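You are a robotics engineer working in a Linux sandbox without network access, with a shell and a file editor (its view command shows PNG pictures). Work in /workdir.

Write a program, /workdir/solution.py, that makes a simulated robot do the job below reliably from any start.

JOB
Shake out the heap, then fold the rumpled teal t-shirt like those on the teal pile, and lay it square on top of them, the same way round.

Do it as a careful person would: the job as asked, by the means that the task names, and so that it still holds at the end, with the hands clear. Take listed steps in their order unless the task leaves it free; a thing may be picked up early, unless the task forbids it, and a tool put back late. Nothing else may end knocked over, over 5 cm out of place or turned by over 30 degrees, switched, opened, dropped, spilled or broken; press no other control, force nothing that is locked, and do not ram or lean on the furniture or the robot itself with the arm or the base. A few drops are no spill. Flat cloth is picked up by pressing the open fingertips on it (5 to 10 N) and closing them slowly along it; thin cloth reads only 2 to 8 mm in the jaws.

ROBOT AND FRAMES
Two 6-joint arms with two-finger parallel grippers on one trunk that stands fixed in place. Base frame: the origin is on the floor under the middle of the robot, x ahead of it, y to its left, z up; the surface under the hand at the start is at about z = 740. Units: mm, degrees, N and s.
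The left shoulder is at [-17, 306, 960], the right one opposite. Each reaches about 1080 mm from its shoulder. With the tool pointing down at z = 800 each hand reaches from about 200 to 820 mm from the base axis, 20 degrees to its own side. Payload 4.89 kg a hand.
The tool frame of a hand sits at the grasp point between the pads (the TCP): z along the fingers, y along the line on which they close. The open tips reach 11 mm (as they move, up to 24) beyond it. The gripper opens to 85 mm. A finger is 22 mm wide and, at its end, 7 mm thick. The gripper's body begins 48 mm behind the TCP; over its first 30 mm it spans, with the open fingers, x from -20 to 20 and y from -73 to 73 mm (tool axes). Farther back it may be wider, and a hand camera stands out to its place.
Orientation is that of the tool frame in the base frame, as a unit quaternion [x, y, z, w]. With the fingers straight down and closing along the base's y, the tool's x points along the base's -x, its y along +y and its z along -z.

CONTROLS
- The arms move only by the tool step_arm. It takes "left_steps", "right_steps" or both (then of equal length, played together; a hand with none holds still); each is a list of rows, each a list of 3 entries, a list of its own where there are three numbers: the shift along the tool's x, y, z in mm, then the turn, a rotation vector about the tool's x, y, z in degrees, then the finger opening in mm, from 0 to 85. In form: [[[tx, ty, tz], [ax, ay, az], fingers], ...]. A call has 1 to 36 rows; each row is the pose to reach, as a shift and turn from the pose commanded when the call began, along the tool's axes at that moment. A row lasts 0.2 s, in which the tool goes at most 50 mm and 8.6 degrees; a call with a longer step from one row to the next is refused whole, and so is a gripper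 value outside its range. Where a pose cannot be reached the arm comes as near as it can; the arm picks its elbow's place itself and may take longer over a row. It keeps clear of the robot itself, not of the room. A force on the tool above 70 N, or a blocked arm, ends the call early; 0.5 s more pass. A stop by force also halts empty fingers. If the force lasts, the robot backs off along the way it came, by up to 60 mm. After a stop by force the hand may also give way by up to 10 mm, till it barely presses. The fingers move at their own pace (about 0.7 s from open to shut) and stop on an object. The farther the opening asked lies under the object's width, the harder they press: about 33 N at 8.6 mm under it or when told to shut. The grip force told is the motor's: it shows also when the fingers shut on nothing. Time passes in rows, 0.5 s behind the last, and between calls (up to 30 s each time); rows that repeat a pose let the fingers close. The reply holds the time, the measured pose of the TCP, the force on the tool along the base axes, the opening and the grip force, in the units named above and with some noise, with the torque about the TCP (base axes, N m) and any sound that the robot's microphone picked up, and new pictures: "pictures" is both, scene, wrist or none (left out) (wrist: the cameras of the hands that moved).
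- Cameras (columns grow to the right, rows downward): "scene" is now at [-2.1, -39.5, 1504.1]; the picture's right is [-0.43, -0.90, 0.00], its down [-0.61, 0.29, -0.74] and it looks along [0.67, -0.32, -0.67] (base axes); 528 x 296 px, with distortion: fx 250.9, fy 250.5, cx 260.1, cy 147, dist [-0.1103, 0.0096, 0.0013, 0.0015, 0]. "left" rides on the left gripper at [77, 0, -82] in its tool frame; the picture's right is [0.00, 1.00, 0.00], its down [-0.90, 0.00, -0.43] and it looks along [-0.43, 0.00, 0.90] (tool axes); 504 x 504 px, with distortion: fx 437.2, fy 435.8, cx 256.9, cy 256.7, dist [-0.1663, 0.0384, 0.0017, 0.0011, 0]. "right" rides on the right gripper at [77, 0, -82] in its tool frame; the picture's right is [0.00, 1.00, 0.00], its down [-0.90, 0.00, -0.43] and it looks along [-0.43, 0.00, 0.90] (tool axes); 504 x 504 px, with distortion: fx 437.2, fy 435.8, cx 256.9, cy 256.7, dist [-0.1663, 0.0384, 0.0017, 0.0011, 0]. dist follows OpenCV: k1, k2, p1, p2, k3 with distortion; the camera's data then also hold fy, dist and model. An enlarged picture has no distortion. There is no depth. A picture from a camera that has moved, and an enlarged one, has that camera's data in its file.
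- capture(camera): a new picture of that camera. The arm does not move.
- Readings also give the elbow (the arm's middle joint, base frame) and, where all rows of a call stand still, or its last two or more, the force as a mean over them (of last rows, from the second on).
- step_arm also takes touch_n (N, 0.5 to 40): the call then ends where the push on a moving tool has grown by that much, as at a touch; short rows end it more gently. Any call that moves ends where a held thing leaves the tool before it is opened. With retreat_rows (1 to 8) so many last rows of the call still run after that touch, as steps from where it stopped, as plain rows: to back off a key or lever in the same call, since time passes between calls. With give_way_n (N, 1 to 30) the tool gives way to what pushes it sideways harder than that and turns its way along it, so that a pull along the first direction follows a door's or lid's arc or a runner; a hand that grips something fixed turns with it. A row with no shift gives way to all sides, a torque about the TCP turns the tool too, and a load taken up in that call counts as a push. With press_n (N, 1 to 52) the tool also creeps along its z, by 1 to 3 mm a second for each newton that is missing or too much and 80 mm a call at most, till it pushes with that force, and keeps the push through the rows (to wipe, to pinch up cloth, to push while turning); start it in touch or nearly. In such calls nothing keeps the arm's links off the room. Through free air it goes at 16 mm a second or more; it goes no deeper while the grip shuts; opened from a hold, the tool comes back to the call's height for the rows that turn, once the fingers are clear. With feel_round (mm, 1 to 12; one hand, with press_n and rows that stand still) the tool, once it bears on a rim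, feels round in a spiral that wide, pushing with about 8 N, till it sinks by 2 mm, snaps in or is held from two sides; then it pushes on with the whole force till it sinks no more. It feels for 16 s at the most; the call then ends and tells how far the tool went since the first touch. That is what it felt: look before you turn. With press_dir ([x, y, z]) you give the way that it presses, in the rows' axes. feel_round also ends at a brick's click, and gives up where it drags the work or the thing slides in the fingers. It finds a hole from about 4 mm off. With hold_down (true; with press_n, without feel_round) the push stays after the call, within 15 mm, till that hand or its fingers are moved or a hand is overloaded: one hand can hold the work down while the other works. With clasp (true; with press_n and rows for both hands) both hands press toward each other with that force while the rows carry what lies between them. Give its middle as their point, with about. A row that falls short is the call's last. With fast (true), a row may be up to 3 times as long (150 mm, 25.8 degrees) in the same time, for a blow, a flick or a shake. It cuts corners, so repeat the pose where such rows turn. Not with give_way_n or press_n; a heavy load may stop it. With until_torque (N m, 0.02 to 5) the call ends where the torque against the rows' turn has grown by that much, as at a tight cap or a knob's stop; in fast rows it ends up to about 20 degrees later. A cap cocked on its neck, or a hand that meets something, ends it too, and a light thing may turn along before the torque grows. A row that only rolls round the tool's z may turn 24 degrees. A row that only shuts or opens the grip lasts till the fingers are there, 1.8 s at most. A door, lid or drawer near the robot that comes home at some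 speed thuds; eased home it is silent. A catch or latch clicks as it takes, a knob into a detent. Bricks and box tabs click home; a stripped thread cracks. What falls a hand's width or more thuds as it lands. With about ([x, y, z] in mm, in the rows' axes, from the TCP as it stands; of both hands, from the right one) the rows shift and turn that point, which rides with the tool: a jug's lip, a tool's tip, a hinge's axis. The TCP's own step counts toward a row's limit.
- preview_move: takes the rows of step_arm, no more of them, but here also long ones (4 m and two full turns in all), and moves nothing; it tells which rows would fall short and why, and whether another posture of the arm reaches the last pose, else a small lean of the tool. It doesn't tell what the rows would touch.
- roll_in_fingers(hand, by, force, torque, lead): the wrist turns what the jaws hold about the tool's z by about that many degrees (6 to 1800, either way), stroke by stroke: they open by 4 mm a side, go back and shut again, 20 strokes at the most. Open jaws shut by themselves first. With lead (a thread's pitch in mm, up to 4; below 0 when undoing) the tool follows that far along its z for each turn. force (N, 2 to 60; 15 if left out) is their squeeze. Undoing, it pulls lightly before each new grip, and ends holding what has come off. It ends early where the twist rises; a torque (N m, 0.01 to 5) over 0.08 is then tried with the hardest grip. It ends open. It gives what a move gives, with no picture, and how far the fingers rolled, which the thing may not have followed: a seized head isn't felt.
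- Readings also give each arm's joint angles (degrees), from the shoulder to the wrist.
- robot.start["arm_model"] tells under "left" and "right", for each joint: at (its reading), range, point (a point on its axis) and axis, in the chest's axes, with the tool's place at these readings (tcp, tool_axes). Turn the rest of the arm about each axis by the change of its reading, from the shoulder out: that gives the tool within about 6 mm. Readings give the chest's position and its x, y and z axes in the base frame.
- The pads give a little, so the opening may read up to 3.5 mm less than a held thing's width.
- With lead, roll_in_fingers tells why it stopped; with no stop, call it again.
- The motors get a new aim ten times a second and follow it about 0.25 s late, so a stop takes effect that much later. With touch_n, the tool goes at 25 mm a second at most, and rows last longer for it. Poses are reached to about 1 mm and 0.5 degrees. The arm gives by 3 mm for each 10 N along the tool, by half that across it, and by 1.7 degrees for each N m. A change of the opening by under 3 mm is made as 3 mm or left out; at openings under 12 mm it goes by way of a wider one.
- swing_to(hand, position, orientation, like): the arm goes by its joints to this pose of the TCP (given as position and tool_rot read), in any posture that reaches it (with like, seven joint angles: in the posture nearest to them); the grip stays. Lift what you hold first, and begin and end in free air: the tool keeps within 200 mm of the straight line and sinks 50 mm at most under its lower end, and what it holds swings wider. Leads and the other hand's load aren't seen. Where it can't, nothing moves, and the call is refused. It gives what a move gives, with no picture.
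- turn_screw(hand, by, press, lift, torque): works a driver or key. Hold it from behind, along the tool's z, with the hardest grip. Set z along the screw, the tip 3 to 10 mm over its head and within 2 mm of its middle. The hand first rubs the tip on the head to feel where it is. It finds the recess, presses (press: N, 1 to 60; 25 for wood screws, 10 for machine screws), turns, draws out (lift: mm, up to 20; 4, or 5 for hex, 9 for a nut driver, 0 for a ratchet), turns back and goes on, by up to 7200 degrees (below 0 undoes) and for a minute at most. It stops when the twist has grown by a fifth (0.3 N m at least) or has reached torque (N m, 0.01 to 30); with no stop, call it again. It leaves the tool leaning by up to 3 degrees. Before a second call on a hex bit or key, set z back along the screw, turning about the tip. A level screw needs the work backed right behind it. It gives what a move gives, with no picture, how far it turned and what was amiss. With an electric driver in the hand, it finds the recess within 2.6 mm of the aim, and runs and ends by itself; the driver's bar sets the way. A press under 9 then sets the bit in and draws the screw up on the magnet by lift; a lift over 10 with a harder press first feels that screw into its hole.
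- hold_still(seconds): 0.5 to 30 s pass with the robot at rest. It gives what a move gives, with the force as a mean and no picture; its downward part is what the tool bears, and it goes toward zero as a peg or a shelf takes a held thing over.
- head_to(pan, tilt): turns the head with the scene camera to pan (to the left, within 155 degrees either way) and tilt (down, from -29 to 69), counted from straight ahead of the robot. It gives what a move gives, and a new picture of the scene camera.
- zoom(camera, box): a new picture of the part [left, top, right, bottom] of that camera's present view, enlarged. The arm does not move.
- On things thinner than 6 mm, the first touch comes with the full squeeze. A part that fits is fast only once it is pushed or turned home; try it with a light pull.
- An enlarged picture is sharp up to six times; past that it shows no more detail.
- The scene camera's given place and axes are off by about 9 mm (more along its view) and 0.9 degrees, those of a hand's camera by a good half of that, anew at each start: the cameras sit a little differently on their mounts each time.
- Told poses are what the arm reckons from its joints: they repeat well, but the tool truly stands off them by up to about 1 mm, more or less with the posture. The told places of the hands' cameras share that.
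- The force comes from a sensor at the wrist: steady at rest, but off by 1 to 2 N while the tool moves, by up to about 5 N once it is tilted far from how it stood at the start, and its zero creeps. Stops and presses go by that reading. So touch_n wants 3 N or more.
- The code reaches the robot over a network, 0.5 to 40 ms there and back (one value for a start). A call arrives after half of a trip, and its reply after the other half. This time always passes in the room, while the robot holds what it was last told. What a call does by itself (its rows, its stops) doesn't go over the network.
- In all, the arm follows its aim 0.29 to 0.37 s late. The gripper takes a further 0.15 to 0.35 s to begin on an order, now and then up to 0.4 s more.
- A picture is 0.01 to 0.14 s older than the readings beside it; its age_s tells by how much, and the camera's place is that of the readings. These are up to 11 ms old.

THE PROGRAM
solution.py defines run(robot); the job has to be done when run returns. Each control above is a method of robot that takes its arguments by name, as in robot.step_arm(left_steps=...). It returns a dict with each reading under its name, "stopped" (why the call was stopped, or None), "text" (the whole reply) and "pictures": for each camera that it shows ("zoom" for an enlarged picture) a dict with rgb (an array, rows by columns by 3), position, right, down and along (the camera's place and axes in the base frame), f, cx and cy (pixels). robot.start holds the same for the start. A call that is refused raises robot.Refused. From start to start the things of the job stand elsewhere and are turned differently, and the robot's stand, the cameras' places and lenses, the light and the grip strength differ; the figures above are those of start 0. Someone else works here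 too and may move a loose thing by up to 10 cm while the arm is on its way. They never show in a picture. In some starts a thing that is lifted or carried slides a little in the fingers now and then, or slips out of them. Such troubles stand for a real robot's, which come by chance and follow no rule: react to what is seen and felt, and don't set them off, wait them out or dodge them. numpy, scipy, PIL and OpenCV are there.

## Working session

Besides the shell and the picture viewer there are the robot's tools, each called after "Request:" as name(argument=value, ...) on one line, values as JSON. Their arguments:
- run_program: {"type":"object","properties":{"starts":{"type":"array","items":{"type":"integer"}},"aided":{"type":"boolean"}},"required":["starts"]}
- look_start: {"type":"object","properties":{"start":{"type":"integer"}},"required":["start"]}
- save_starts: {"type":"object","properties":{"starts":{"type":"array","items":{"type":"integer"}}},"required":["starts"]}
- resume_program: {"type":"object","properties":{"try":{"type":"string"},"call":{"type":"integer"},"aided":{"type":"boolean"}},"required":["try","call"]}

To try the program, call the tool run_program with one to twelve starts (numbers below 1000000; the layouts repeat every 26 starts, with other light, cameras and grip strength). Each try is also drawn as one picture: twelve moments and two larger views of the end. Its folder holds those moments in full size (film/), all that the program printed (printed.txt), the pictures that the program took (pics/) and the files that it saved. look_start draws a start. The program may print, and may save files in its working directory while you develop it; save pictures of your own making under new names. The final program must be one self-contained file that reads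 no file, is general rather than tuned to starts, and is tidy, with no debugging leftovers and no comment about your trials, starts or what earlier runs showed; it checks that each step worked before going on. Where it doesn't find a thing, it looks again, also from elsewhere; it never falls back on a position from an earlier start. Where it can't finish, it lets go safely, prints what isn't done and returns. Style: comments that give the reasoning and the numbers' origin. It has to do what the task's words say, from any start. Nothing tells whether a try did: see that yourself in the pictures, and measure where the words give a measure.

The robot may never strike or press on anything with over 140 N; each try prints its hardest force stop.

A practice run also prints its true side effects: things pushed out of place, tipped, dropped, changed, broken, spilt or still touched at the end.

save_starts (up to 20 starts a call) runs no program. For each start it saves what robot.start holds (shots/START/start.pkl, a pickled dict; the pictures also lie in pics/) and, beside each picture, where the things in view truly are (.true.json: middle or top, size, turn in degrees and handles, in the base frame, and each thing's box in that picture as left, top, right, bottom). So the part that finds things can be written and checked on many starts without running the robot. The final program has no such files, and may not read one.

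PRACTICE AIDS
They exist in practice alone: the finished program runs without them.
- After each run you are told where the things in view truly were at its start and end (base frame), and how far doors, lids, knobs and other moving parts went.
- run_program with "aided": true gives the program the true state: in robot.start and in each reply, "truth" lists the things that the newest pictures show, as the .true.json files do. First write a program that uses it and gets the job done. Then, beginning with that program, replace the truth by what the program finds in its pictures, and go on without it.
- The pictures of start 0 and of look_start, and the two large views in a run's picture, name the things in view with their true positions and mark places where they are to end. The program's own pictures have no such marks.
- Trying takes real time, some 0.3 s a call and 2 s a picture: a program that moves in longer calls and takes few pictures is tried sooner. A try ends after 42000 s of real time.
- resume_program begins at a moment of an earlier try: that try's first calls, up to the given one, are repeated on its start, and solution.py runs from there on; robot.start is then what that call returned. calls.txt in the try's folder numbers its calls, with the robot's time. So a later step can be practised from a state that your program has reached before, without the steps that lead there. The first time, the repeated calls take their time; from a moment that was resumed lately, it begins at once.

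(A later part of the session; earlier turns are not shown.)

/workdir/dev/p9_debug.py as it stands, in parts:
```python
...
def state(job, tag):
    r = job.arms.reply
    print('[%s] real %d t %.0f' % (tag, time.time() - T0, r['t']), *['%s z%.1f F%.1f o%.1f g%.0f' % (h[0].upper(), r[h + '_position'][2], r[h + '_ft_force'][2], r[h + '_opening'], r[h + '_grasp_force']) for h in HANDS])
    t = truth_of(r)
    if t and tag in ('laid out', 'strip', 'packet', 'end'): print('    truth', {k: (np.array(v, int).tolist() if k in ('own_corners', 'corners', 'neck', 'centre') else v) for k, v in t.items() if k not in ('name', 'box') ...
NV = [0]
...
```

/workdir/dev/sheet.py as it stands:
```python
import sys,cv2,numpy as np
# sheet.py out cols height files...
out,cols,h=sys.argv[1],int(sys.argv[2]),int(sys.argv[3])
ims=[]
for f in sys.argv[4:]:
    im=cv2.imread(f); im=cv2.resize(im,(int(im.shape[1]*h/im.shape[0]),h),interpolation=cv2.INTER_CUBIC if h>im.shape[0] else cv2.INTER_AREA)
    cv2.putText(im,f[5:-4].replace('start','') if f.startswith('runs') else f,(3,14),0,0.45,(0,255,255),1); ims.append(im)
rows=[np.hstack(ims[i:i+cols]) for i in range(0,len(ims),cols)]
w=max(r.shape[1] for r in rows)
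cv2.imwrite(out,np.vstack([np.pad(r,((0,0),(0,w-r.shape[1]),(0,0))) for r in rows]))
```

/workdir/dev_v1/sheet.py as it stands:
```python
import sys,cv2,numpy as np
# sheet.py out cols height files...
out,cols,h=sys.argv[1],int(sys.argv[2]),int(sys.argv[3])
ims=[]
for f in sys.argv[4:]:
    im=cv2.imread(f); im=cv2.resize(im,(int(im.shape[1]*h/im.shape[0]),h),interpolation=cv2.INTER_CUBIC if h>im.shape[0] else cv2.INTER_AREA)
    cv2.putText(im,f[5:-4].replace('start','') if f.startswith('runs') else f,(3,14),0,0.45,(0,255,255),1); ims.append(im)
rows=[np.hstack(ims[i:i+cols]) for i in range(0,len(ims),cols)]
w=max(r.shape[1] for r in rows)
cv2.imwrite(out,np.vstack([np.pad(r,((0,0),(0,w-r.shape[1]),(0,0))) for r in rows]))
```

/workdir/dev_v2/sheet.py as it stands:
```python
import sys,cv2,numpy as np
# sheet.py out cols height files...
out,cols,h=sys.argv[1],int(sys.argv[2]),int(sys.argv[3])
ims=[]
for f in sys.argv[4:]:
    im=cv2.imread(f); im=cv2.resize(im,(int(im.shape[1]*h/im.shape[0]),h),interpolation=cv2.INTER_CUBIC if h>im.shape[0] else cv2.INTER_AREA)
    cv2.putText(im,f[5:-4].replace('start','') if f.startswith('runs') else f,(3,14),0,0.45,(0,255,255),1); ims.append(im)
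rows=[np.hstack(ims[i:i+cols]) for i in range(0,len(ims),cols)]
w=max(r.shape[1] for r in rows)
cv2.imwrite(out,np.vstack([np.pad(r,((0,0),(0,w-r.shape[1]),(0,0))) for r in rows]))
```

```bash
cd /workdir; for k in 0 1 2 3 6 8 9 10 11 13 14 15; do echo == $k; grep -v '^ *$' runs/011_start$k/printed.txt | grep -v "^take\|^corner\|calibrate\|^start\|^pile" | sed "s/'centre'.*'top_z'/top/; s/'own_corners'/own/" | cut -c1-190; done | head -420
```

```text
== 0
[pinched 24] real 239 t 31 L z766.3 F6.0 o1.9 g33 R z766.5 F5.8 o2.7 g33
span 510.0 pull 2.5 None
[taut] real 639 t 40 L z1200.8 F-0.1 o1.9 g33 R z1203.1 F-0.4 o2.7 g33
[laid out] real 997 t 51 L z1111.3 F0.2 o23.9 g0 R z1112.7 F-0.9 o23.6 g0
    truth {top: 770.0, own: [[513, 257, 742], [554, -59, 750], [827, -94, 747], [777, 352, 746]], 'lies_open': 0.71, 'neck': [724, 125, 742]}
[pinched 36] real 1324 t 62 L z766.3 F5.4 o3.0 g33 R z766.2 F6.2 o4.9 g10
[laid out] real 1480 t 70 L z1112.9 F-0.3 o24.3 g0 R z1113.9 F-0.6 o23.6 g0
    truth {top: 773.0, own: [[281, 260, 742], [282, -58, 743], [582, -126, 747], [606, 320, 744]], 'lies_open': 0.75, 'neck': [533, 113, 742]}
spread 316 x 338 mm, sleeves -74 and 1, collar 248 wide and 162 aside, area 1110, print 1454 [281.9 103.7] 26.0 print [ 231.7 -102.8]
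[pinched 36] real 1716 t 81 L z766.3 F9.6 o4.6 g7 R z766.3 F6.0 o6.1 g5
[laid out] real 1942 t 93 L z1115.5 F0.5 o24.3 g0 R z1113.7 F-0.7 o23.6 g0
    truth {top: 765.0, own: [[295, 258, 742], [296, -51, 742], [595, -118, 748], [583, 289, 748]], 'lies_open': 0.92, 'neck': [713, 90, 742]}
spread 318 x 427 mm, sleeves 59 and 68, collar 144 wide and -11 aside, area 1370, print 4021 [297.8 107.1] -1.8 print [283.2   7.2]
[pinched 30] real 2193 t 104 L z766.8 F4.7 o2.7 g8 R z765.9 F7.2 o4.2 g9
[turned] real 2331 t 108 L z771.3 F0.7 o2.7 g8 R z770.4 F0.6 o4.2 g8
first fold [94.2 96.1 97.9] max 99.2 other side [-141.4 -150.7] print [284.8   9. ] collar [426.7   6.2]
[pinched 30] real 2656 t 126 L z766.3 F4.7 o2.7 g6 R z766.4 F8.0 o2.7 g10
[turned] real 2807 t 130 L z770.6 F2.2 o2.3 g5 R z771.6 F1.2 o2.7 g9
strip 178 x 431 mm at (503, 106), turned -3.3, taper 4, overhang 7, fill 0.97 [205.5  -7. ] collar [216.3  -8.7]
[strip] real 2892 t 136 L z1112.9 F-0.1 o23.6 g0 R z1113.3 F-0.5 o23.9 g0
    truth {top: 775.0, own: [[295, 127, 742], [296, 95, 742], [635, 70, 746], [594, 116, 745]], 'lies_open': 0.5, 'neck': [713, 87, 742]}
[pinched 56] real 3028 t 143 L z766.3 F6.1 o1.9 g33 R z768.0 F6.1 o6.5 g21
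[pinched 62] real 3328 t 153 L z766.6 F7.5 o4.9 g8 R z768.0 F6.2 o6.5 g21
[bitten] real 3386 t 155 L z767.6 F1.0 o3.4 g32 R z768.0 F6.0 o6.5 g20
[laid] real 3583 t 165 L z827.2 F0.7 o3.4 g33 R z825.6 F0.0 o6.5 g21
stack 196 x 239 mm at (407, -276), turned 3.8, taper 68, overhang 10, fill 0.92 extent [-110.3 -110.6] [128.6 101.6] collar [125.4  -1.6] camera [ 5.9 -6.5]
[end] real 3650 t 173 L z1073.9 F0.5 o85.1 g0 R z1122.1 F-0.4 o85.1 g0
    truth {top: 827.0, own: [[477, -234, 798], [478, -323, 796], [464, -257, 799], [432, -253, 802]], 'lies_open': 0.3, 'neck': [517, -266, 789]}
== 1
[pinched 24] real 244 t 31 L z765.7 F6.5 o2.4 g33 R z768.0 F4.9 o2.4 g34
span 510.0 pull 2.5 None
[taut] real 646 t 40 L z1202.1 F-0.2 o2.4 g33 R z1203.3 F-0.2 o2.4 g34
[laid out] real 997 t 50 L z1112.4 F-0.1 o24.3 g0 R z1113.4 F-0.1 o24.3 g0
    truth {top: 770.0, own: [[515, 273, 742], [552, -41, 752], [822, -84, 741], [786, 365, 746]], 'lies_open': 0.7, 'neck': [724, 139, 742]}
[pinched 36] real 1295 t 61 L z766.3 F7.2 o6.4 g6 R z767.4 F6.0 o4.8 g5
[laid out] real 1458 t 69 L z1113.6 F-0.3 o24.3 g0 R z1112.1 F-0.4 o23.7 g0
    truth {top: 768.0, own: [[279, 279, 742], [287, -29, 742], [600, -109, 744], [617, 346, 747]], 'lies_open': 0.78, 'neck': [543, 129, 742]}
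spread 308 x 349 mm, sleeves -19 and 68, collar 350 wide and 102 aside, area 1154, print 2555 [278.9 118. ] 17.0 print [274.5 -71. ]
[pinched 36] real 1701 t 80 L z766.5 F6.5 o3.5 g34 R z767.2 F5.0 o6.1 g6
[laid out] real 1976 t 92 L z1114.5 F0.5 o23.7 g0 R z1113.5 F-0.3 o23.7 g0
    truth {top: 767.0, own: [[293, 280, 742], [305, 4, 742], [620, -117, 750], [572, 299, 741]], 'lies_open': 0.91, 'neck': [711, 114, 742]}
spread 309 x 435 mm, sleeves 46 and 87, collar 138 wide and -4 aside, area 1345, print 3294 [288.  124.3] -0.9 print [290.2   5. ]
[pinched 30] real 2261 t 103 L z766.5 F6.2 o4.0 g10 R z767.5 F5.8 o3.5 g34
[turned] real 2423 t 108 L z771.9 F0.4 o4.0 g9 R z769.8 F2.3 o3.5 g34
first fold [ 96.7 106.6 116.6] max 119.6 other side [-140.6 -140.4] print [293.5  20.9] collar [434.9  27.2]
[pinched 30] real 2767 t 125 L z766.3 F6.2 o3.2 g6 R z767.2 F5.6 o3.5 g8
[turned] real 2903 t 129 L z770.9 F1.1 o3.2 g6 R z771.7 F2.8 o3.5 g8
strip 176 x 434 mm at (502, 132), turned -0.1, taper -0, overhang 9, fill 0.97 [213.6 -12.2] collar [217.5 -12.3]
[strip] real 2987 t 135 L z1113.7 F0.2 o24.0 g0 R z1113.1 F-0.2 o23.7 g0
    truth {top: 768.0, own: [[290, 163, 742], [301, 114, 741], [639, 113, 741], [597, 115, 751]], 'lies_open': 0.52, 'neck': [710, 118, 742]}
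[pinched 56] real 3150 t 143 L z768.4 F7.3 o6.4 g22 R z769.4 F6.3 o6.7 g24
[laid] real 3380 t 151 L z834.9 F0.6 o6.4 g22 R z834.6 F0.3 o6.7 g24
stack 197 x 224 mm at (419, -273), turned -21.0, taper 71, overhang 15, fill 0.93 extent [-111.3 -111.9] [112.2 107.4] collar [113.1  -8.9] camera [ -0.7 -10. ]
[end] real 3443 t 159 L z1074.1 F0.5 o85.1 g0 R z1123.5 F-0.2 o85.1 g0
    truth {top: 825.0, own: [[516, -256, 797], [478, -348, 798], [472, -308, 793], [463, -291, 796]], 'lies_open': 0.3, 'neck': [512, -322, 789]}
== 2
[pinched 24] real 474 t 34 L z765.6 F6.2 o3.5 g4 R z766.6 F5.9 o2.3 g31
[bitten] real 664 t 37 L z765.9 F3.0 o2.3 g31 R z766.6 F5.9 o2.3 g31
span 510.0 pull 2.5 None
[taut] real 1227 t 47 L z1202.2 F-0.3 o2.3 g32 R z1202.8 F-0.9 o2.3 g31
[laid out] real 1540 t 58 L z1112.7 F0.4 o24.6 g0 R z1112.9 F-0.2 o24.6 g0
    truth {top: 773.0, own: [[548, 246, 742], [525, -71, 751], [805, -161, 741], [832, 287, 748]], 'lies_open': 0.7, 'neck': [725, 72, 742]}
[pinched 36] real 1793 t 69 L z766.3 F5.9 o3.9 g11 R z766.4 F6.5 o6.2 g4
[laid out] real 1967 t 77 L z1113.7 F-0.1 o24.2 g0 R z1113.1 F-0.6 o24.6 g0
    truth {top: 773.0, own: [[280, 262, 742], [290, -39, 742], [610, -127, 756], [588, 320, 744]], 'lies_open': 0.82, 'neck': [583, 111, 742]}
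spread 311 x 373 mm, sleeves 22 and 137, collar 152 wide and 59 aside, area 1230, print 2894 [281.7 104.9] 10.2 print [279.5 -41.6]
[pinched 36] real 2089 t 85 L z766.6 F4.1 o3.1 g31 R z767.0 F6.0 o0.0 g25
[pinched 42] real 2454 t 96 L z767.3 F2.3 o3.1 g30 R z766.3 F10.7 o4.3 g9
[laid out] real 2732 t 107 L z1113.5 F-0.1 o24.6 g0 R z1115.8 F-0.4 o24.6 g0
    truth {top: 763.0, own: [[290, 259, 742], [296, -27, 742], [624, -125, 755], [597, 315, 750]], 'lies_open': 0.93, 'neck': [710, 100, 742]}
spread 311 x 438 mm, sleeves 79 and 82, collar 140 wide and -6 aside, area 1388, print 3560 [287.6 108.2] -1.0 print [294.3   3.5]
[pinched 30] real 2995 t 118 L z766.5 F5.8 o3.9 g10 R z766.3 F6.3 o3.9 g10
[turned] real 3124 t 122 L z771.2 F2.9 o3.9 g10 R z769.9 F1.2 o3.9 g10
first fold [84.8 89.9 94.9] max 94.3 other side [-145.3 -150.1] print [296.    5.5] collar [435.1   8.1]
[pinched 30] real 3367 t 139 L z766.5 F5.9 o3.1 g9 R z766.6 F5.5 o3.5 g6
[turned] real 3449 t 143 L z769.7 F2.5 o3.1 g9 R z770.2 F2.1 o3.9 g6
strip 147 x 432 mm at (502, 114), turned -0.5, taper -18, overhang 16, fill 0.99 [214.3  -2. ] collar [216.9  -9.1]
[strip] real 3496 t 149 L z1112.4 F0.4 o24.6 g0 R z1112.3 F-0.4 o24.2 g0
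    truth {top: 778.0, own: [[288, 149, 742], [299, 105, 742], [642, 101, 746], [608, 87, 745]], 'lies_open': 0.43, 'neck': [713, 106, 751]}
[pinched 56] real 3642 t 159 L z766.3 F5.5 o3.1 g31 R z768.2 F6.3 o8.6 g3
[bitten] real 3783 t 166 L z766.3 F5.9 o3.1 g31 R z769.5 F0.5 o5.9 g11
[pinched 62] real 3934 t 174 L z766.3 F5.8 o3.9 g31 R z769.5 F0.7 o5.9 g11
[laid] real 4105 t 184 L z830.3 F1.0 o3.9 g31 R z830.5 F-0.3 o5.9 g11
stack 186 x 229 mm at (415, -304), turned 10.8, taper 82, overhang 16, fill 0.92 extent [-107.7  -96.2] [125.9 114.5] collar [122.3   7.8] camera [ 0.8 -8.4]
[end] real 4156 t 192 L z1073.6 F1.2 o85.0 g0 R z1123.5 F-0.4 o84.6 g0
    truth {top: 828.0, own: [[483, -220, 795], [496, -342, 796], [473, -260, 800], [464, -328, 798]], 'lies_open': 0.28, 'neck': [518, -290, 789]}
== 3
[pinched 24] real 431 t 34 L z767.0 F6.7 o2.4 g20 R z767.0 F5.9 o3.9 g3
[bitten] real 561 t 36 L z767.0 F6.6 o2.4 g19 R z767.3 F2.0 o2.7 g15
span 510.0 pull 2.0 None
[taut] real 979 t 46 L z1201.4 F0.0 o2.1 g20 R z1201.8 F-0.1 o2.7 g14
[laid out] real 1271 t 56 L z1111.9 F0.4 o24.0 g0 R z1112.6 F-0.2 o24.0 g0
    truth {top: 770.0, own: [[513, 256, 742], [551, -61, 750], [820, -102, 746], [779, 349, 750]], 'lies_open': 0.71, 'neck': [721, 121, 742]}
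[pinched 36] real 1413 t 64 L z766.5 F4.3 o3.6 g20 R z766.5 F5.0 o3.9 g20
[laid out] real 1659 t 74 L z1112.7 F0.1 o23.7 g0 R z1113.3 F-0.2 o24.0 g0
    truth {top: 769.0, own: [[287, 261, 742], [289, -56, 745], [602, -116, 747], [606, 315, 743]], 'lies_open': 0.91, 'neck': [692, 100, 750]}
spread 318 x 414 mm, sleeves 57 and 86, collar 182 wide and 12 aside, area 1374, print 3933 [286.7 106.1] 1.8 print [286.1  -2.8]
[pinched 30] real 1876 t 84 L z766.6 F6.2 o3.3 g4 R z766.6 F5.7 o4.5 g5
[turned] real 1996 t 89 L z771.6 F0.5 o2.7 g3 R z769.4 F1.5 o4.5 g6
first fold [ 81.2  93.4 105.6] max 110.0 other side [-146.9 -151.2] print [291.9   8.2] collar [424.7   4.2]
[pinched 30] real 2354 t 106 L z766.7 F6.2 o3.9 g6 R z766.9 F5.8 o3.9 g20
[turned] real 2477 t 110 L z771.2 F1.9 o3.9 g6 R z770.5 F1.1 o3.9 g20
strip 176 x 427 mm at (495, 116), turned 3.4, taper 12, overhang 12, fill 0.96 [209.1  -5. ] collar [213.2 -13.6]
[strip] real 2553 t 116 L z1113.4 F0.2 o24.0 g0 R z1112.9 F0.1 o24.0 g0
    truth {top: 771.0, own: [[302, 115, 746], [303, 68, 742], [628, 70, 746], [619, 102, 743]], 'lies_open': 0.49, 'neck': [706, 113, 742]}
[pinched 56] real 2720 t 123 L z766.8 F5.5 o3.6 g20 R z768.9 F7.0 o7.5 g16
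[laid] real 3111 t 132 L z827.0 F0.7 o3.6 g20 R z827.3 F1.5 o6.9 g14
stack 195 x 237 mm at (435, -351), turned 3.3, taper 62, overhang 11, fill 0.91 extent [-105.6 -108.5] [130.9 104.3] collar [125.1 -27.5] camera [-0.4 -9.3]
[end] real 3239 t 141 L z1073.8 F0.2 o85.2 g0 R z1124.2 F0.7 o84.9 g0
    truth {top: 831.0, own: [[510, -296, 792], [503, -400, 798], [488, -379, 799], [481, -343, 803]], 'lies_open': 0.29, 'neck': [546, -366, 780]}
== 6
[pinched 24] real 260 t 32 L z765.8 F6.4 o2.8 g30 R z766.9 F4.4 o2.4 g30
span 508.0 pull 2.8 stopped in row 11 (right hand): the force on the tool changed by as much as was asked; the commanded pose now lies on the row's line, as far along as the tool got
[taut] real 706 t 42 L z1201.7 F0.0 o2.4 g30 R z1202.9 F-0.4 o2.4 g29
[laid out] real 1081 t 54 L z1113.7 F0.6 o23.4 g0 R z1113.4 F-0.4 o24.5 g0
    truth {top: 770.0, own: [[474, 271, 742], [465, -47, 750], [745, -131, 741], [748, 326, 754]], 'lies_open': 0.71, 'neck': [685, 97, 742]}
[pinched 36] real 1348 t 65 L z766.6 F5.4 o3.5 g30 R z766.6 F6.4 o6.6 g6
[laid out] real 1621 t 76 L z1113.0 F-0.7 o23.4 g0 R z1113.8 F-0.2 o23.4 g0
    truth {top: 772.0, own: [[290, 280, 742], [302, -12, 742], [638, 5, 760], [608, 332, 750]], 'lies_open': 0.86, 'neck': [683, 99, 745]}
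spread 315 x 418 mm, sleeves 91 and -5, collar 60 wide and -35 aside, area 1295, print 3231 [291.3 126.6] -4.9 print [281.9  24.3]
[pinched 30] real 1714 t 84 L z766.5 F6.2 o2.4 g29 R z766.6 F6.8 o3.1 g30
[turned] real 1843 t 88 L z772.2 F2.4 o2.4 g30 R z770.0 F1.4 o3.1 g30
first fold [106.2 101.5  96.8] max 136.4 other side [-131.1 -132.8] print [279.9  29.5] collar [418.3  23.7]
[pinched 30] real 2158 t 105 L z766.8 F7.2 o3.5 g10 R z766.7 F4.8 o3.5 g10
[turned] real 2302 t 110 L z771.3 F1.1 o3.5 g10 R z771.0 F2.4 o3.8 g10
strip 158 x 431 mm at (499, 128), turned -6.1, taper -20, overhang 26, fill 0.99 [206.7  -7.5] collar [214.5   0.7]
[strip] real 2387 t 116 L z1114.6 F-0.4 o23.4 g0 R z1113.0 F0.2 o24.1 g0
    truth {top: 776.0, own: [[299, 231, 742], [301, 126, 750], [630, 62, 741], [584, 103, 741]], 'lies_open': 0.47, 'neck': [701, 108, 742]}
[pinched 56] real 2708 t 125 L z768.1 F5.4 o4.9 g18 R z769.0 F6.3 o6.6 g15
[laid] real 3098 t 134 L z829.5 F0.8 o4.5 g18 R z833.5 F0.2 o6.6 g16
stack 189 x 228 mm at (413, -271), turned 24.2, taper 74, overhang 13, fill 0.91 extent [-112.2  -97.6] [115.8 114. ] collar [113.2   7.4] camera [ -5.1 -10.2]
[end] real 3216 t 143 L z1073.3 F0.0 o85.0 g0 R z1125.4 F0.4 o85.0 g0
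    truth {top: 826.0, own: [[463, -123, 773], [499, -280, 802], [486, -247, 793], [452, -270, 800]], 'lies_open': 0.29, 'neck': [506, -230, 792]}
== 8
[pinched 24] real 235 t 32 L z767.3 F6.3 o2.1 g44 R z765.3 F5.7 o2.4 g44
span 506.0 pull 3.0 stopped in row 11 (right hand): the force on the tool changed by as much as was asked; the commanded pose now lies on the row's line, as far along as the tool got
[taut] real 652 t 41 L z1203.0 F0.4 o2.1 g44 R z1203.0 F-0.2 o2.4 g44
[laid out] real 1012 t 51 L z1113.1 F0.3 o24.1 g0 R z1113.8 F-0.3 o24.5 g0
    truth {top: 770.0, own: [[454, 248, 742], [482, -67, 751], [748, -119, 741], [720, 343, 749]], 'lies_open': 0.71, 'neck': [661, 110, 742]}
[pinched 36] real 1179 t 59 L z766.8 F5.0 o3.5 g36 R z765.2 F4.9 o3.5 g44
[laid out] real 1507 t 70 L z1112.9 F-0.2 o23.4 g0 R z1113.7 F-0.2 o23.4 g0
    truth {top: 773.0, own: [[289, 259, 742], [297, -62, 744], [628, -122, 751], [583, 252, 748]], 'lies_open': 0.91, 'neck': [709, 107, 742]}
spread 316 x 425 mm, sleeves 19 and 83, collar 153 wide and 1 aside, area 1357, print 3805 [293.4 102.8] 1.0 print [288.1   6.8]
[pinched 30] real 1772 t 81 L z766.6 F6.4 o3.1 g14 R z764.5 F6.5 o3.5 g19
[turned] real 1919 t 86 L z771.7 F1.1 o3.1 g14 R z770.9 F1.7 o3.5 g18
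first fold [96.4 94.9 93.3] max 97.7 other side [-145.9 -149.3] print [288.8   9.8] collar [425.1   9.6]
[pinched 30] real 2235 t 104 L z766.6 F5.5 o3.5 g10 R z765.7 F5.8 o3.5 g16
[turned] real 2397 t 108 L z771.1 F2.3 o3.5 g9 R z771.5 F2.1 o3.5 g15
strip 155 x 434 mm at (499, 123), turned 0.4, taper 3, overhang 12, fill 0.98 [206.    4.8] collar [216.2  -8.4]
[strip] real 2478 t 114 L z1114.6 F-0.3 o23.4 g0 R z1114.1 F-0.2 o23.4 g0
    truth {top: 774.0, own: [[289, 125, 742], [291, 111, 742], [620, 78, 741], [606, 130, 747]], 'lies_open': 0.46, 'neck': [711, 114, 746]}
[pinched 56] real 2768 t 124 L z767.2 F6.0 o3.5 g18 R z766.7 F6.5 o5.6 g27
[laid] real 3097 t 132 L z827.7 F1.0 o3.1 g17 R z831.4 F0.7 o5.2 g26
stack 186 x 230 mm at (407, -369), turned -13.7, taper 82, overhang 10, fill 0.91 extent [-105.   -99.2] [123.8 107.1] collar [123.7 -11.2] camera [ 1.7 -6.6]
[end] real 3199 t 140 L z1074.2 F0.0 o85.0 g0 R z1123.6 F0.3 o85.0 g0
    truth {top: 830.0, own: [[508, -334, 794], [469, -443, 794], [467, -397, 793], [446, -356, 804]], 'lies_open': 0.27, 'neck': [505, -409, 789]}
== 9
[pinched 24] real 207 t 31 L z767.0 F7.5 o2.1 g41 R z767.0 F5.1 o2.5 g40
span 510.0 pull 2.8 None
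[taut] real 599 t 40 L z1202.0 F-0.2 o2.1 g41 R z1201.6 F0.0 o2.5 g41
[laid out] real 993 t 50 L z1112.4 F0.1 o23.9 g0 R z1112.5 F-0.2 o24.3 g0
    truth {top: 770.0, own: [[587, 228, 742], [599, -86, 745], [668, -159, 748], [664, 293, 748]], 'lies_open': 0.43, 'neck': [746, 67, 752]}
Traceback (most recent call last):
  File "solution.py", line 988, in run
    job.do()
    ~~~~~~^^
  File "solution.py", line 896, in do
    raise Setback('no hem')
<run_path>.Setback: no hem
 t: 50.0
left_position: [610.3, 260.9, 1112.4]
left_tool_rot: [0.706, 0.708, 0.003, 0.0]
left_ft_force: [-0.1, -0.6, 0.1]
left_ft_torque: [0.09, -0.01, 0.01]
left_opening: 23.9
left_grasp_force: 0.1
left_joint angles: [2.7, 8.9, 0.0, 84.9, 94.0, 90.2, -87.1]
left_elbow: [125.1, 409.9, 1379.8]
right_position: [609.8, -62.8, 1112.5]
right_tool_rot: [0.708, -0.706, 0.002, 0.001]
right_ft_force: [-0.8, 0.1, -0.2]
right_ft_torque: [-0.02, -0.12, 0.0]
right_opening: 24.3
right_grasp_force: 0.1
right_joint angles: [21.3, 20.7, 0.0, 69.8, 90.5, 90.3, -68.8]
right_elbow: [197.0, -358.9, 1358.1]
left joi
[end] real 993 t 50 L z1112.4 F0.1 o23.9 g0 R z1112.5 F-0.2 o24.3 g0
    truth {top: 770.0, own: [[587, 228, 742], [599, -86, 745], [668, -159, 748], [664, 293, 748]], 'lies_open': 0.43, 'neck': [746, 67, 752]}
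== 10
[pinched 24] real 475 t 35 L z766.0 F7.4 o2.4 g38 R z766.8 F5.8 o3.1 g8
[bitten] real 617 t 37 L z766.0 F7.4 o2.4 g38 R z767.2 F1.7 o2.9 g24
span 510.0 pull 3.0 None
[taut] real 1023 t 47 L z1200.9 F-0.4 o1.9 g38 R z1202.6 F-0.1 o2.9 g24
[laid out] real 1343 t 57 L z1111.5 F-0.4 o24.0 g0 R z1112.7 F0.0 o23.5 g0
    truth {top: 770.0, own: [[595, 217, 742], [604, -92, 751], [696, -164, 750], [676, 289, 743]], 'lies_open': 0.41, 'neck': [758, 59, 755]}
Traceback (most recent call last):
  File "solution.py", line 988, in run
    job.do()
    ~~~~~~^^
  File "solution.py", line 896, in do
    raise Setback('no hem')
<run_path>.Setback: no hem
 t: 57.4
left_position: [610.4, 260.9, 1111.5]
left_tool_rot: [0.705, 0.709, -0.001, 0.0]
left_ft_force: [0.2, 0.0, -0.4]
left_ft_torque: [0.0, 0.02, 0.0]
left_opening: 24.0
left_grasp_force: 0.1
left_joint angles: [2.6, 9.0, 0.0, 84.8, 93.7, 89.9, -87.2]
left_elbow: [126.1, 410.0, 1380.3]
right_position: [609.3, -62.8, 1112.7]
right_tool_rot: [0.708, -0.706, -0.002, 0.0]
right_ft_force: [0.1, 0.0, 0.0]
right_ft_torque: [0.0, 0.01, 0.0]
right_opening: 23.5
right_grasp_force: 0.0
right_joint angles: [21.1, 20.6, 0.0, 69.8, 90.3, 89.8, -69.1]
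right_elbow: [197.0, -359.9, 1357.9]
left joints allow
[end] real 1343 t 57 L z1111.5 F-0.4 o24.0 g0 R z1112.7 F0.0 o23.5 g0
    truth {top: 770.0, own: [[595, 217, 742], [604, -92, 751], [696, -164, 750], [676, 289, 743]], 'lies_open': 0.41, 'neck': [758, 59, 755]}
== 11
[pinched 24] real 175 t 30 L z766.4 F5.4 o2.5 g23 R z766.7 F5.3 o3.2 g23
span 510.0 pull 2.1 None
[taut] real 571 t 39 L z1202.4 F0.2 o2.2 g23 R z1202.2 F-0.5 o2.9 g24
[laid out] real 958 t 49 L z1112.5 F0.2 o24.1 g0 R z1112.5 F-0.3 o24.1 g0
    truth {top: 780.0, own: [[589, 242, 742], [581, -74, 750], [715, -151, 751], [720, 305, 745]], 'lies_open': 0.49, 'neck': [783, 75, 751]}
[pinched 36] real 1301 t 60 L z766.4 F5.1 o3.6 g23 R z766.6 F6.1 o6.8 g4
[laid out] real 1466 t 68 L z1113.3 F0.0 o24.5 g0 R z1113.4 F0.4 o24.1 g0
    truth {top: 776.0, own: [[286, 258, 742], [298, -30, 742], [449, -126, 751], [414, 330, 746]], 'lies_open': 0.48, 'neck': [484, 102, 749]}
spread 340 x 212 mm, sleeves -419 and 79, collar 147 wide and -11 aside, area 689, print 1150 [287.6 133.7] -7.8 print [115.  -3.]
[pinched 36] real 1727 t 78 L z766.4 F4.6 o3.6 g24 R z767.7 F7.4 o2.5 g10
[laid out] real 1975 t 92 L z1113.6 F0.4 o24.5 g0 R z1113.8 F-0.1 o24.5 g0
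    truth {top: 770.0, own: [[291, 247, 742], [295, -8, 742], [556, -66, 749], [589, 282, 744]], 'lies_open': 0.83, 'neck': [717, 101, 742]}
spread 295 x 437 mm, sleeves 54 and 32, collar 135 wide and -8 aside, area 1237, print 3660 [290.9 109.4] -1.3 print [289.5  -2.1]
[pinched 30] real 2121 t 100 L z766.6 F3.7 o4.3 g24 R z766.4 F7.8 o4.3 g24
[turned] real 2279 t 105 L z771.7 F2.5 o4.3 g24 R z769.6 F0.9 o4.3 g24
first fold [ 82.3  92.5 102.6] max 102.6 other side [-135.1 -147.9] print [291.    0.8] collar [433.8  11.1]
[pinched 30] real 2617 t 122 L z766.4 F5.5 o4.0 g6 R z766.2 F7.7 o3.2 g4
[turned] real 2772 t 126 L z770.3 F2.9 o4.3 g7 R z771.4 F0.9 o2.9 g3
strip 168 x 435 mm at (505, 113), turned -0.6, taper 19, overhang 9, fill 0.96 [214.3  -9.3] collar [217.7  -7.2]
[strip] real 2854 t 132 L z1112.3 F0.7 o24.5 g0 R z1114.2 F0.0 o24.1 g0
    truth {top: 778.0, own: [[287, 138, 742], [304, 82, 745], [625, 83, 746], [583, 126, 744]], 'lies_open': 0.47, 'neck': [716, 105, 742]}
[pinched 56] real 3038 t 139 L z768.3 F5.8 o6.5 g16 R z767.4 F4.9 o4.3 g15
[laid] real 3289 t 147 L z836.0 F1.2 o6.1 g15 R z836.1 F0.6 o4.3 g15
stack 196 x 227 mm at (437, -293), turned 4.1, taper 76, overhang 12, fill 0.90 extent [-107.8 -110.4] [117.1 105.4] collar [115.   -3.4] camera [ 1.9 -7.9]
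[end] real 3351 t 155 L z1073.1 F0.0 o85.3 g0 R z1123.0 F-0.5 o85.3 g0
    truth {top: 828.0, own: [[519, -206, 800], [514, -355, 792], [484, -281, 804], [452, -292, 802]], 'lies_open': 0.28, 'neck': [539, -286, 789]}
== 13
[pinched 24] real 444 t 35 L z765.2 F5.6 o1.9 g41 R z766.8 F5.2 o2.7 g17
span 510.0 pull 2.2 None
[taut] real 848 t 44 L z1202.5 F-0.1 o1.9 g40 R z1202.7 F-0.3 o2.7 g17
[laid out] real 1184 t 55 L z1112.1 F-0.3 o23.9 g0 R z1113.3 F0.6 o23.9 g0
    truth {top: 771.0, own: [[581, 279, 742], [599, -39, 745], [715, -89, 745], [725, 360, 741]], 'lies_open': 0.5, 'neck': [792, 135, 743]}
[pinched 36] real 1375 t 63 L z766.0 F6.8 o3.4 g40 R z766.4 F5.9 o3.4 g40
[laid out] real 1565 t 72 L z1112.9 F0.1 o24.3 g0 R z1112.1 F0.3 o24.3 g0
    truth {top: 764.0, own: [[290, 267, 742], [294, -53, 742], [597, -110, 747], [584, 335, 741]], 'lies_open': 0.9, 'neck': [696, 118, 742]}
spread 322 x 421 mm, sleeves 81 and 82, collar 56 wide and 3 aside, area 1352, print 3739 [292.6 107.3] 1.4 print [282.8  10. ]
[pinched 30] real 1812 t 82 L z766.3 F6.2 o3.4 g6 R z766.4 F5.6 o4.2 g16
[turned] real 1926 t 86 L z771.5 F0.6 o3.4 g6 R z769.4 F1.5 o4.2 g16
first fold [94.  89.3 84.5] max 95.4 other side [-149.8 -150.9] print [284.9   8.6] collar [412.2   8.2]
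[pinched 30] real 2293 t 103 L z765.8 F6.2 o4.2 g15 R z766.7 F5.9 o3.4 g40
[turned] real 2548 t 107 L z771.4 F1.1 o4.2 g15 R z771.1 F1.4 o3.4 g41
strip 169 x 430 mm at (495, 116), turned 1.1, taper -24, overhang 15, fill 0.96 [203.1  -5.1] collar [208.7   2.5]
[strip] real 2662 t 112 L z1113.1 F0.1 o23.9 g0 R z1113.5 F0.4 o23.6 g0
    truth {top: 780.0, own: [[285, 142, 742], [290, 68, 742], [605, 68, 751], [584, 133, 741]], 'lies_open': 0.47, 'neck': [701, 118, 742]}
[pinched 56] real 2955 t 122 L z766.3 F5.8 o4.9 g7 R z767.9 F6.5 o4.9 g28
[bitten] real 3053 t 124 L z767.1 F0.8 o3.0 g41 R z768.0 F4.5 o4.9 g27
[pinched 62] real 3329 t 133 L z766.8 F6.0 o5.3 g5 R z768.0 F4.8 o4.9 g28
[bitten] real 3387 t 136 L z767.5 F1.2 o3.4 g41 R z768.0 F5.0 o4.9 g28
[laid] real 3538 t 143 L z826.9 F0.1 o3.4 g41 R z827.3 F0.4 o4.9 g28
stack 194 x 233 mm at (462, -244), turned 4.5, taper 57, overhang 7, fill 0.89 extent [-109.8 -100. ] [126.5 106.3] collar [116.  16.] camera [-7.7 -8.3]
[end] real 3605 t 151 L z1073.2 F0.3 o85.1 g0 R z1123.7 F-0.6 o85.1 g0
    truth {top: 830.0, own: [[533, -187, 797], [533, -299, 796], [494, -276, 798], [477, -238, 794]], 'lies_open': 0.28, 'neck': [561, -224, 789]}
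== 14
[pinched 24] real 234 t 31 L z765.9 F6.4 o2.3 g26 R z766.8 F6.3 o2.3 g25
span 506.0 pull 2.1 stopped in row 11 (right hand): the force on the tool changed by as much as was asked; the commanded pose now lies on the row's line, as far along as the tool got
[taut] real 662 t 41 L z1202.5 F-0.9 o2.3 g26 R z1203.3 F0.2 o2.3 g26
[laid out] real 1017 t 52 L z1114.2 F-0.3 o24.1 g0 R z1114.0 F-0.8 o24.4 g0
    truth {top: 773.0, own: [[519, 250, 742], [523, -66, 751], [805, -145, 741], [800, 328, 750]], 'lies_open': 0.71, 'neck': [717, 95, 742]}
[pinched 36] real 1328 t 63 L z766.6 F6.0 o6.4 g4 R z766.6 F5.4 o4.0 g23
[bitten] real 1430 t 65 L z767.7 F-0.2 o3.6 g26 R z766.6 F5.8 o4.0 g23
[laid out] real 1690 t 76 L z1113.4 F-0.6 o24.4 g0 R z1113.4 F-0.5 o24.1 g0
    truth {top: 766.0, own: [[284, 257, 742], [287, -65, 745], [637, -7, 755], [619, 279, 744]], 'lies_open': 0.89, 'neck': [693, 94, 748]}
spread 319 x 415 mm, sleeves 53 and 1, collar 177 wide and -11 aside, area 1326, print 3564 [287.3  99.5] -1.7 print [286.1  14.5]
[pinched 30] real 1918 t 87 L z766.5 F5.9 o3.6 g6 R z766.6 F6.0 o4.0 g10
[bitten] real 2001 t 90 L z767.2 F0.2 o2.9 g21 R z767.0 F1.4 o3.6 g19
[turned] real 2150 t 94 L z771.3 F0.2 o2.9 g21 R z770.0 F1.3 o3.6 g18
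first fold [82.1 84.6 87.2] max 93.2 other side [-148.6 -139.8] print [291.   16.5] collar [424.6  16.2]
[pinched 30] real 2487 t 111 L z766.4 F5.8 o3.2 g7 R z766.6 F5.8 o4.0 g7
[bitten] real 2573 t 113 L z766.7 F2.4 o2.3 g18 R z767.0 F2.6 o2.9 g21
[turned] real 2740 t 118 L z770.4 F1.4 o2.3 g18 R z770.9 F1.9 o2.9 g21
strip 150 x 435 mm at (497, 104), turned 0.0, taper -23, overhang 13, fill 0.97 [209.4  -3.1] collar [216.9   3.1]
[strip] real 2840 t 124 L z1112.6 F-0.7 o24.4 g0 R z1112.8 F0.0 o24.1 g0
    truth {top: 772.0, own: [[280, 109, 742], [289, 84, 742], [638, 25, 741], [602, 104, 746]], 'lies_open': 0.43, 'neck': [706, 107, 742]}
[pinched 56] real 3057 t 132 L z768.0 F7.2 o5.2 g26 R z767.4 F5.6 o4.8 g17
[laid] real 3354 t 141 L z830.7 F0.2 o4.8 g26 R z831.1 F0.2 o4.8 g16
stack 180 x 224 mm at (401, -297), turned 8.7, taper 68, overhang 10, fill 0.92 extent [-104.6  -93.8] [119.8 104.8] collar [120.5   2.2] camera [ -4.4 -11.4]
[end] real 3413 t 149 L z1073.2 F-0.4 o85.2 g0 R z1124.7 F0.1 o84.8 g0
    truth {top: 829.0, own: [[479, -233, 793], [489, -340, 795], [471, -333, 796], [436, -258, 801]], 'lies_open': 0.26, 'neck': [504, -283, 789]}
== 15
[pinched 24] real 456 t 36 L z766.4 F6.7 o2.8 g10 R z767.9 F5.7 o2.4 g25
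[bitten] real 593 t 38 L z766.7 F1.7 o2.8 g19 R z767.8 F5.8 o2.4 g25
span 503.7 pull 2.0 stopped in row 4 (right hand): the force on the tool changed by as much as was asked; the commanded pose now lies on the row's line, as far along as the tool got
[taut] real 940 t 45 L z1202.8 F-0.3 o2.4 g18 R z1203.3 F0.1 o2.4 g25
[laid out] real 1310 t 57 L z1114.7 F0.6 o24.4 g0 R z1114.1 F0.3 o24.4 g0
    truth {top: 765.0, own: [[451, 251, 742], [467, -68, 748], [738, -135, 741], [719, 335, 752]], 'lies_open': 0.72, 'neck': [649, 99, 742]}
[pinched 36] real 1449 t 65 L z766.7 F5.1 o4.0 g25 R z767.1 F5.4 o4.0 g25
[laid out] real 1764 t 77 L z1112.2 F0.6 o23.6 g0 R z1112.9 F0.2 o24.0 g0
    truth {top: 776.0, own: [[292, 263, 742], [294, -60, 744], [616, -89, 741], [580, 254, 752]], 'lies_open': 0.9, 'neck': [714, 100, 742]}
spread 315 x 430 mm, sleeves 23 and 46, collar 150 wide and -1 aside, area 1331, print 3972 [295.1 103.5] -0.2 print [288.    5.7]
[pinched 30] real 1987 t 88 L z766.6 F5.7 o4.0 g5 R z766.7 F6.4 o4.0 g9
[turned] real 2145 t 93 L z772.0 F2.4 o3.6 g4 R z770.5 F0.9 o4.0 g10
first fold [ 92.8  98.7 104.7] max 112.5 other side [-150.6 -145.3] print [291.9  15.8] collar [429.9  19.4]
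[pinched 30] real 2449 t 110 L z766.5 F4.7 o3.6 g25 R z767.1 F5.5 o3.2 g4
[turned] real 2592 t 114 L z770.2 F1.8 o3.6 g24 R z770.5 F1.5 o2.0 g25
strip 168 x 435 mm at (506, 111), turned 1.9, taper -6, overhang 4, fill 0.96 [210.5  -6.6] collar [216.9  -5.9]
[strip] real 2678 t 120 L z1113.4 F0.4 o23.6 g0 R z1112.1 F0.1 o24.0 g0
    truth {top: 780.0, own: [[292, 126, 742], [304, 87, 742], [618, 65, 741], [615, 119, 753]], 'lies_open': 0.48, 'neck': [713, 112, 742]}
[pinched 56] real 2967 t 129 L z768.0 F5.8 o6.0 g13 R z766.9 F5.5 o4.8 g5
[bitten] real 3043 t 131 L z768.0 F5.7 o6.0 g13 R z767.2 F2.8 o3.6 g25
[laid] real 3318 t 140 L z828.9 F1.0 o6.0 g12 R z829.0 F0.6 o3.6 g25
stack 196 x 233 mm at (408, -285), turned 9.1, taper 84, overhang 12, fill 0.90 extent [-101.5  -94.6] [130.6 123.5] collar [127.1   9.4] camera [ 0.2 -1.7]
[end] real 3382 t 148 L z1073.7 F0.5 o85.2 g0 R z1123.6 F0.6 o85.2 g0
    truth {top: 829.0, own: [[477, -223, 799], [489, -317, 792], [462, -295, 805], [469, -272, 803]], 'lies_open': 0.29, 'neck': [513, -275, 789]}
```

```bash
cd /workdir; for k in 0 1 2 3 6 8 9 10 11 13 14 15; do echo $k $(ls runs/011_start$k/top*.png | xargs -n1 basename); done; S="0 1 2 3 6 8 9 10 11 13 14 15"; python3 dev/sheet.py view/a.png 4 440 $(for k in $S; do echo runs/011_start$k/top02.png; done); python3 dev/sheet.py view/b.png 5 380 $(for k in 0 1 2 3 6 8 11 13 14 15; do echo runs/011_start$k/top03.png; done); python3 dev/sheet.py view/c.png 5 400 $(for k in 0 1 2 3 6 8 11 13 14 15; do ls runs/011_start$k/top*.png | tail -1; done)
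```

```text
0 top01.png top02.png top03.png top04.png top05.png top06.png top08.png
1 top01.png top02.png top03.png top04.png top05.png top06.png top08.png
2 top01.png top02.png top03.png top04.png top05.png top06.png top08.png
3 top01.png top02.png top03.png top04.png top05.png top07.png
6 top01.png top02.png top03.png top04.png top05.png top07.png
8 top01.png top02.png top03.png top04.png top05.png top07.png
9 top01.png top02.png
10 top01.png top02.png
11 top01.png top02.png top03.png top04.png top05.png top06.png top08.png
13 top01.png top02.png top03.png top04.png top05.png top07.png
14 top01.png top02.png top03.png top04.png top05.png top07.png
15 top01.png top02.png top03.png top04.png top05.png top07.png
```

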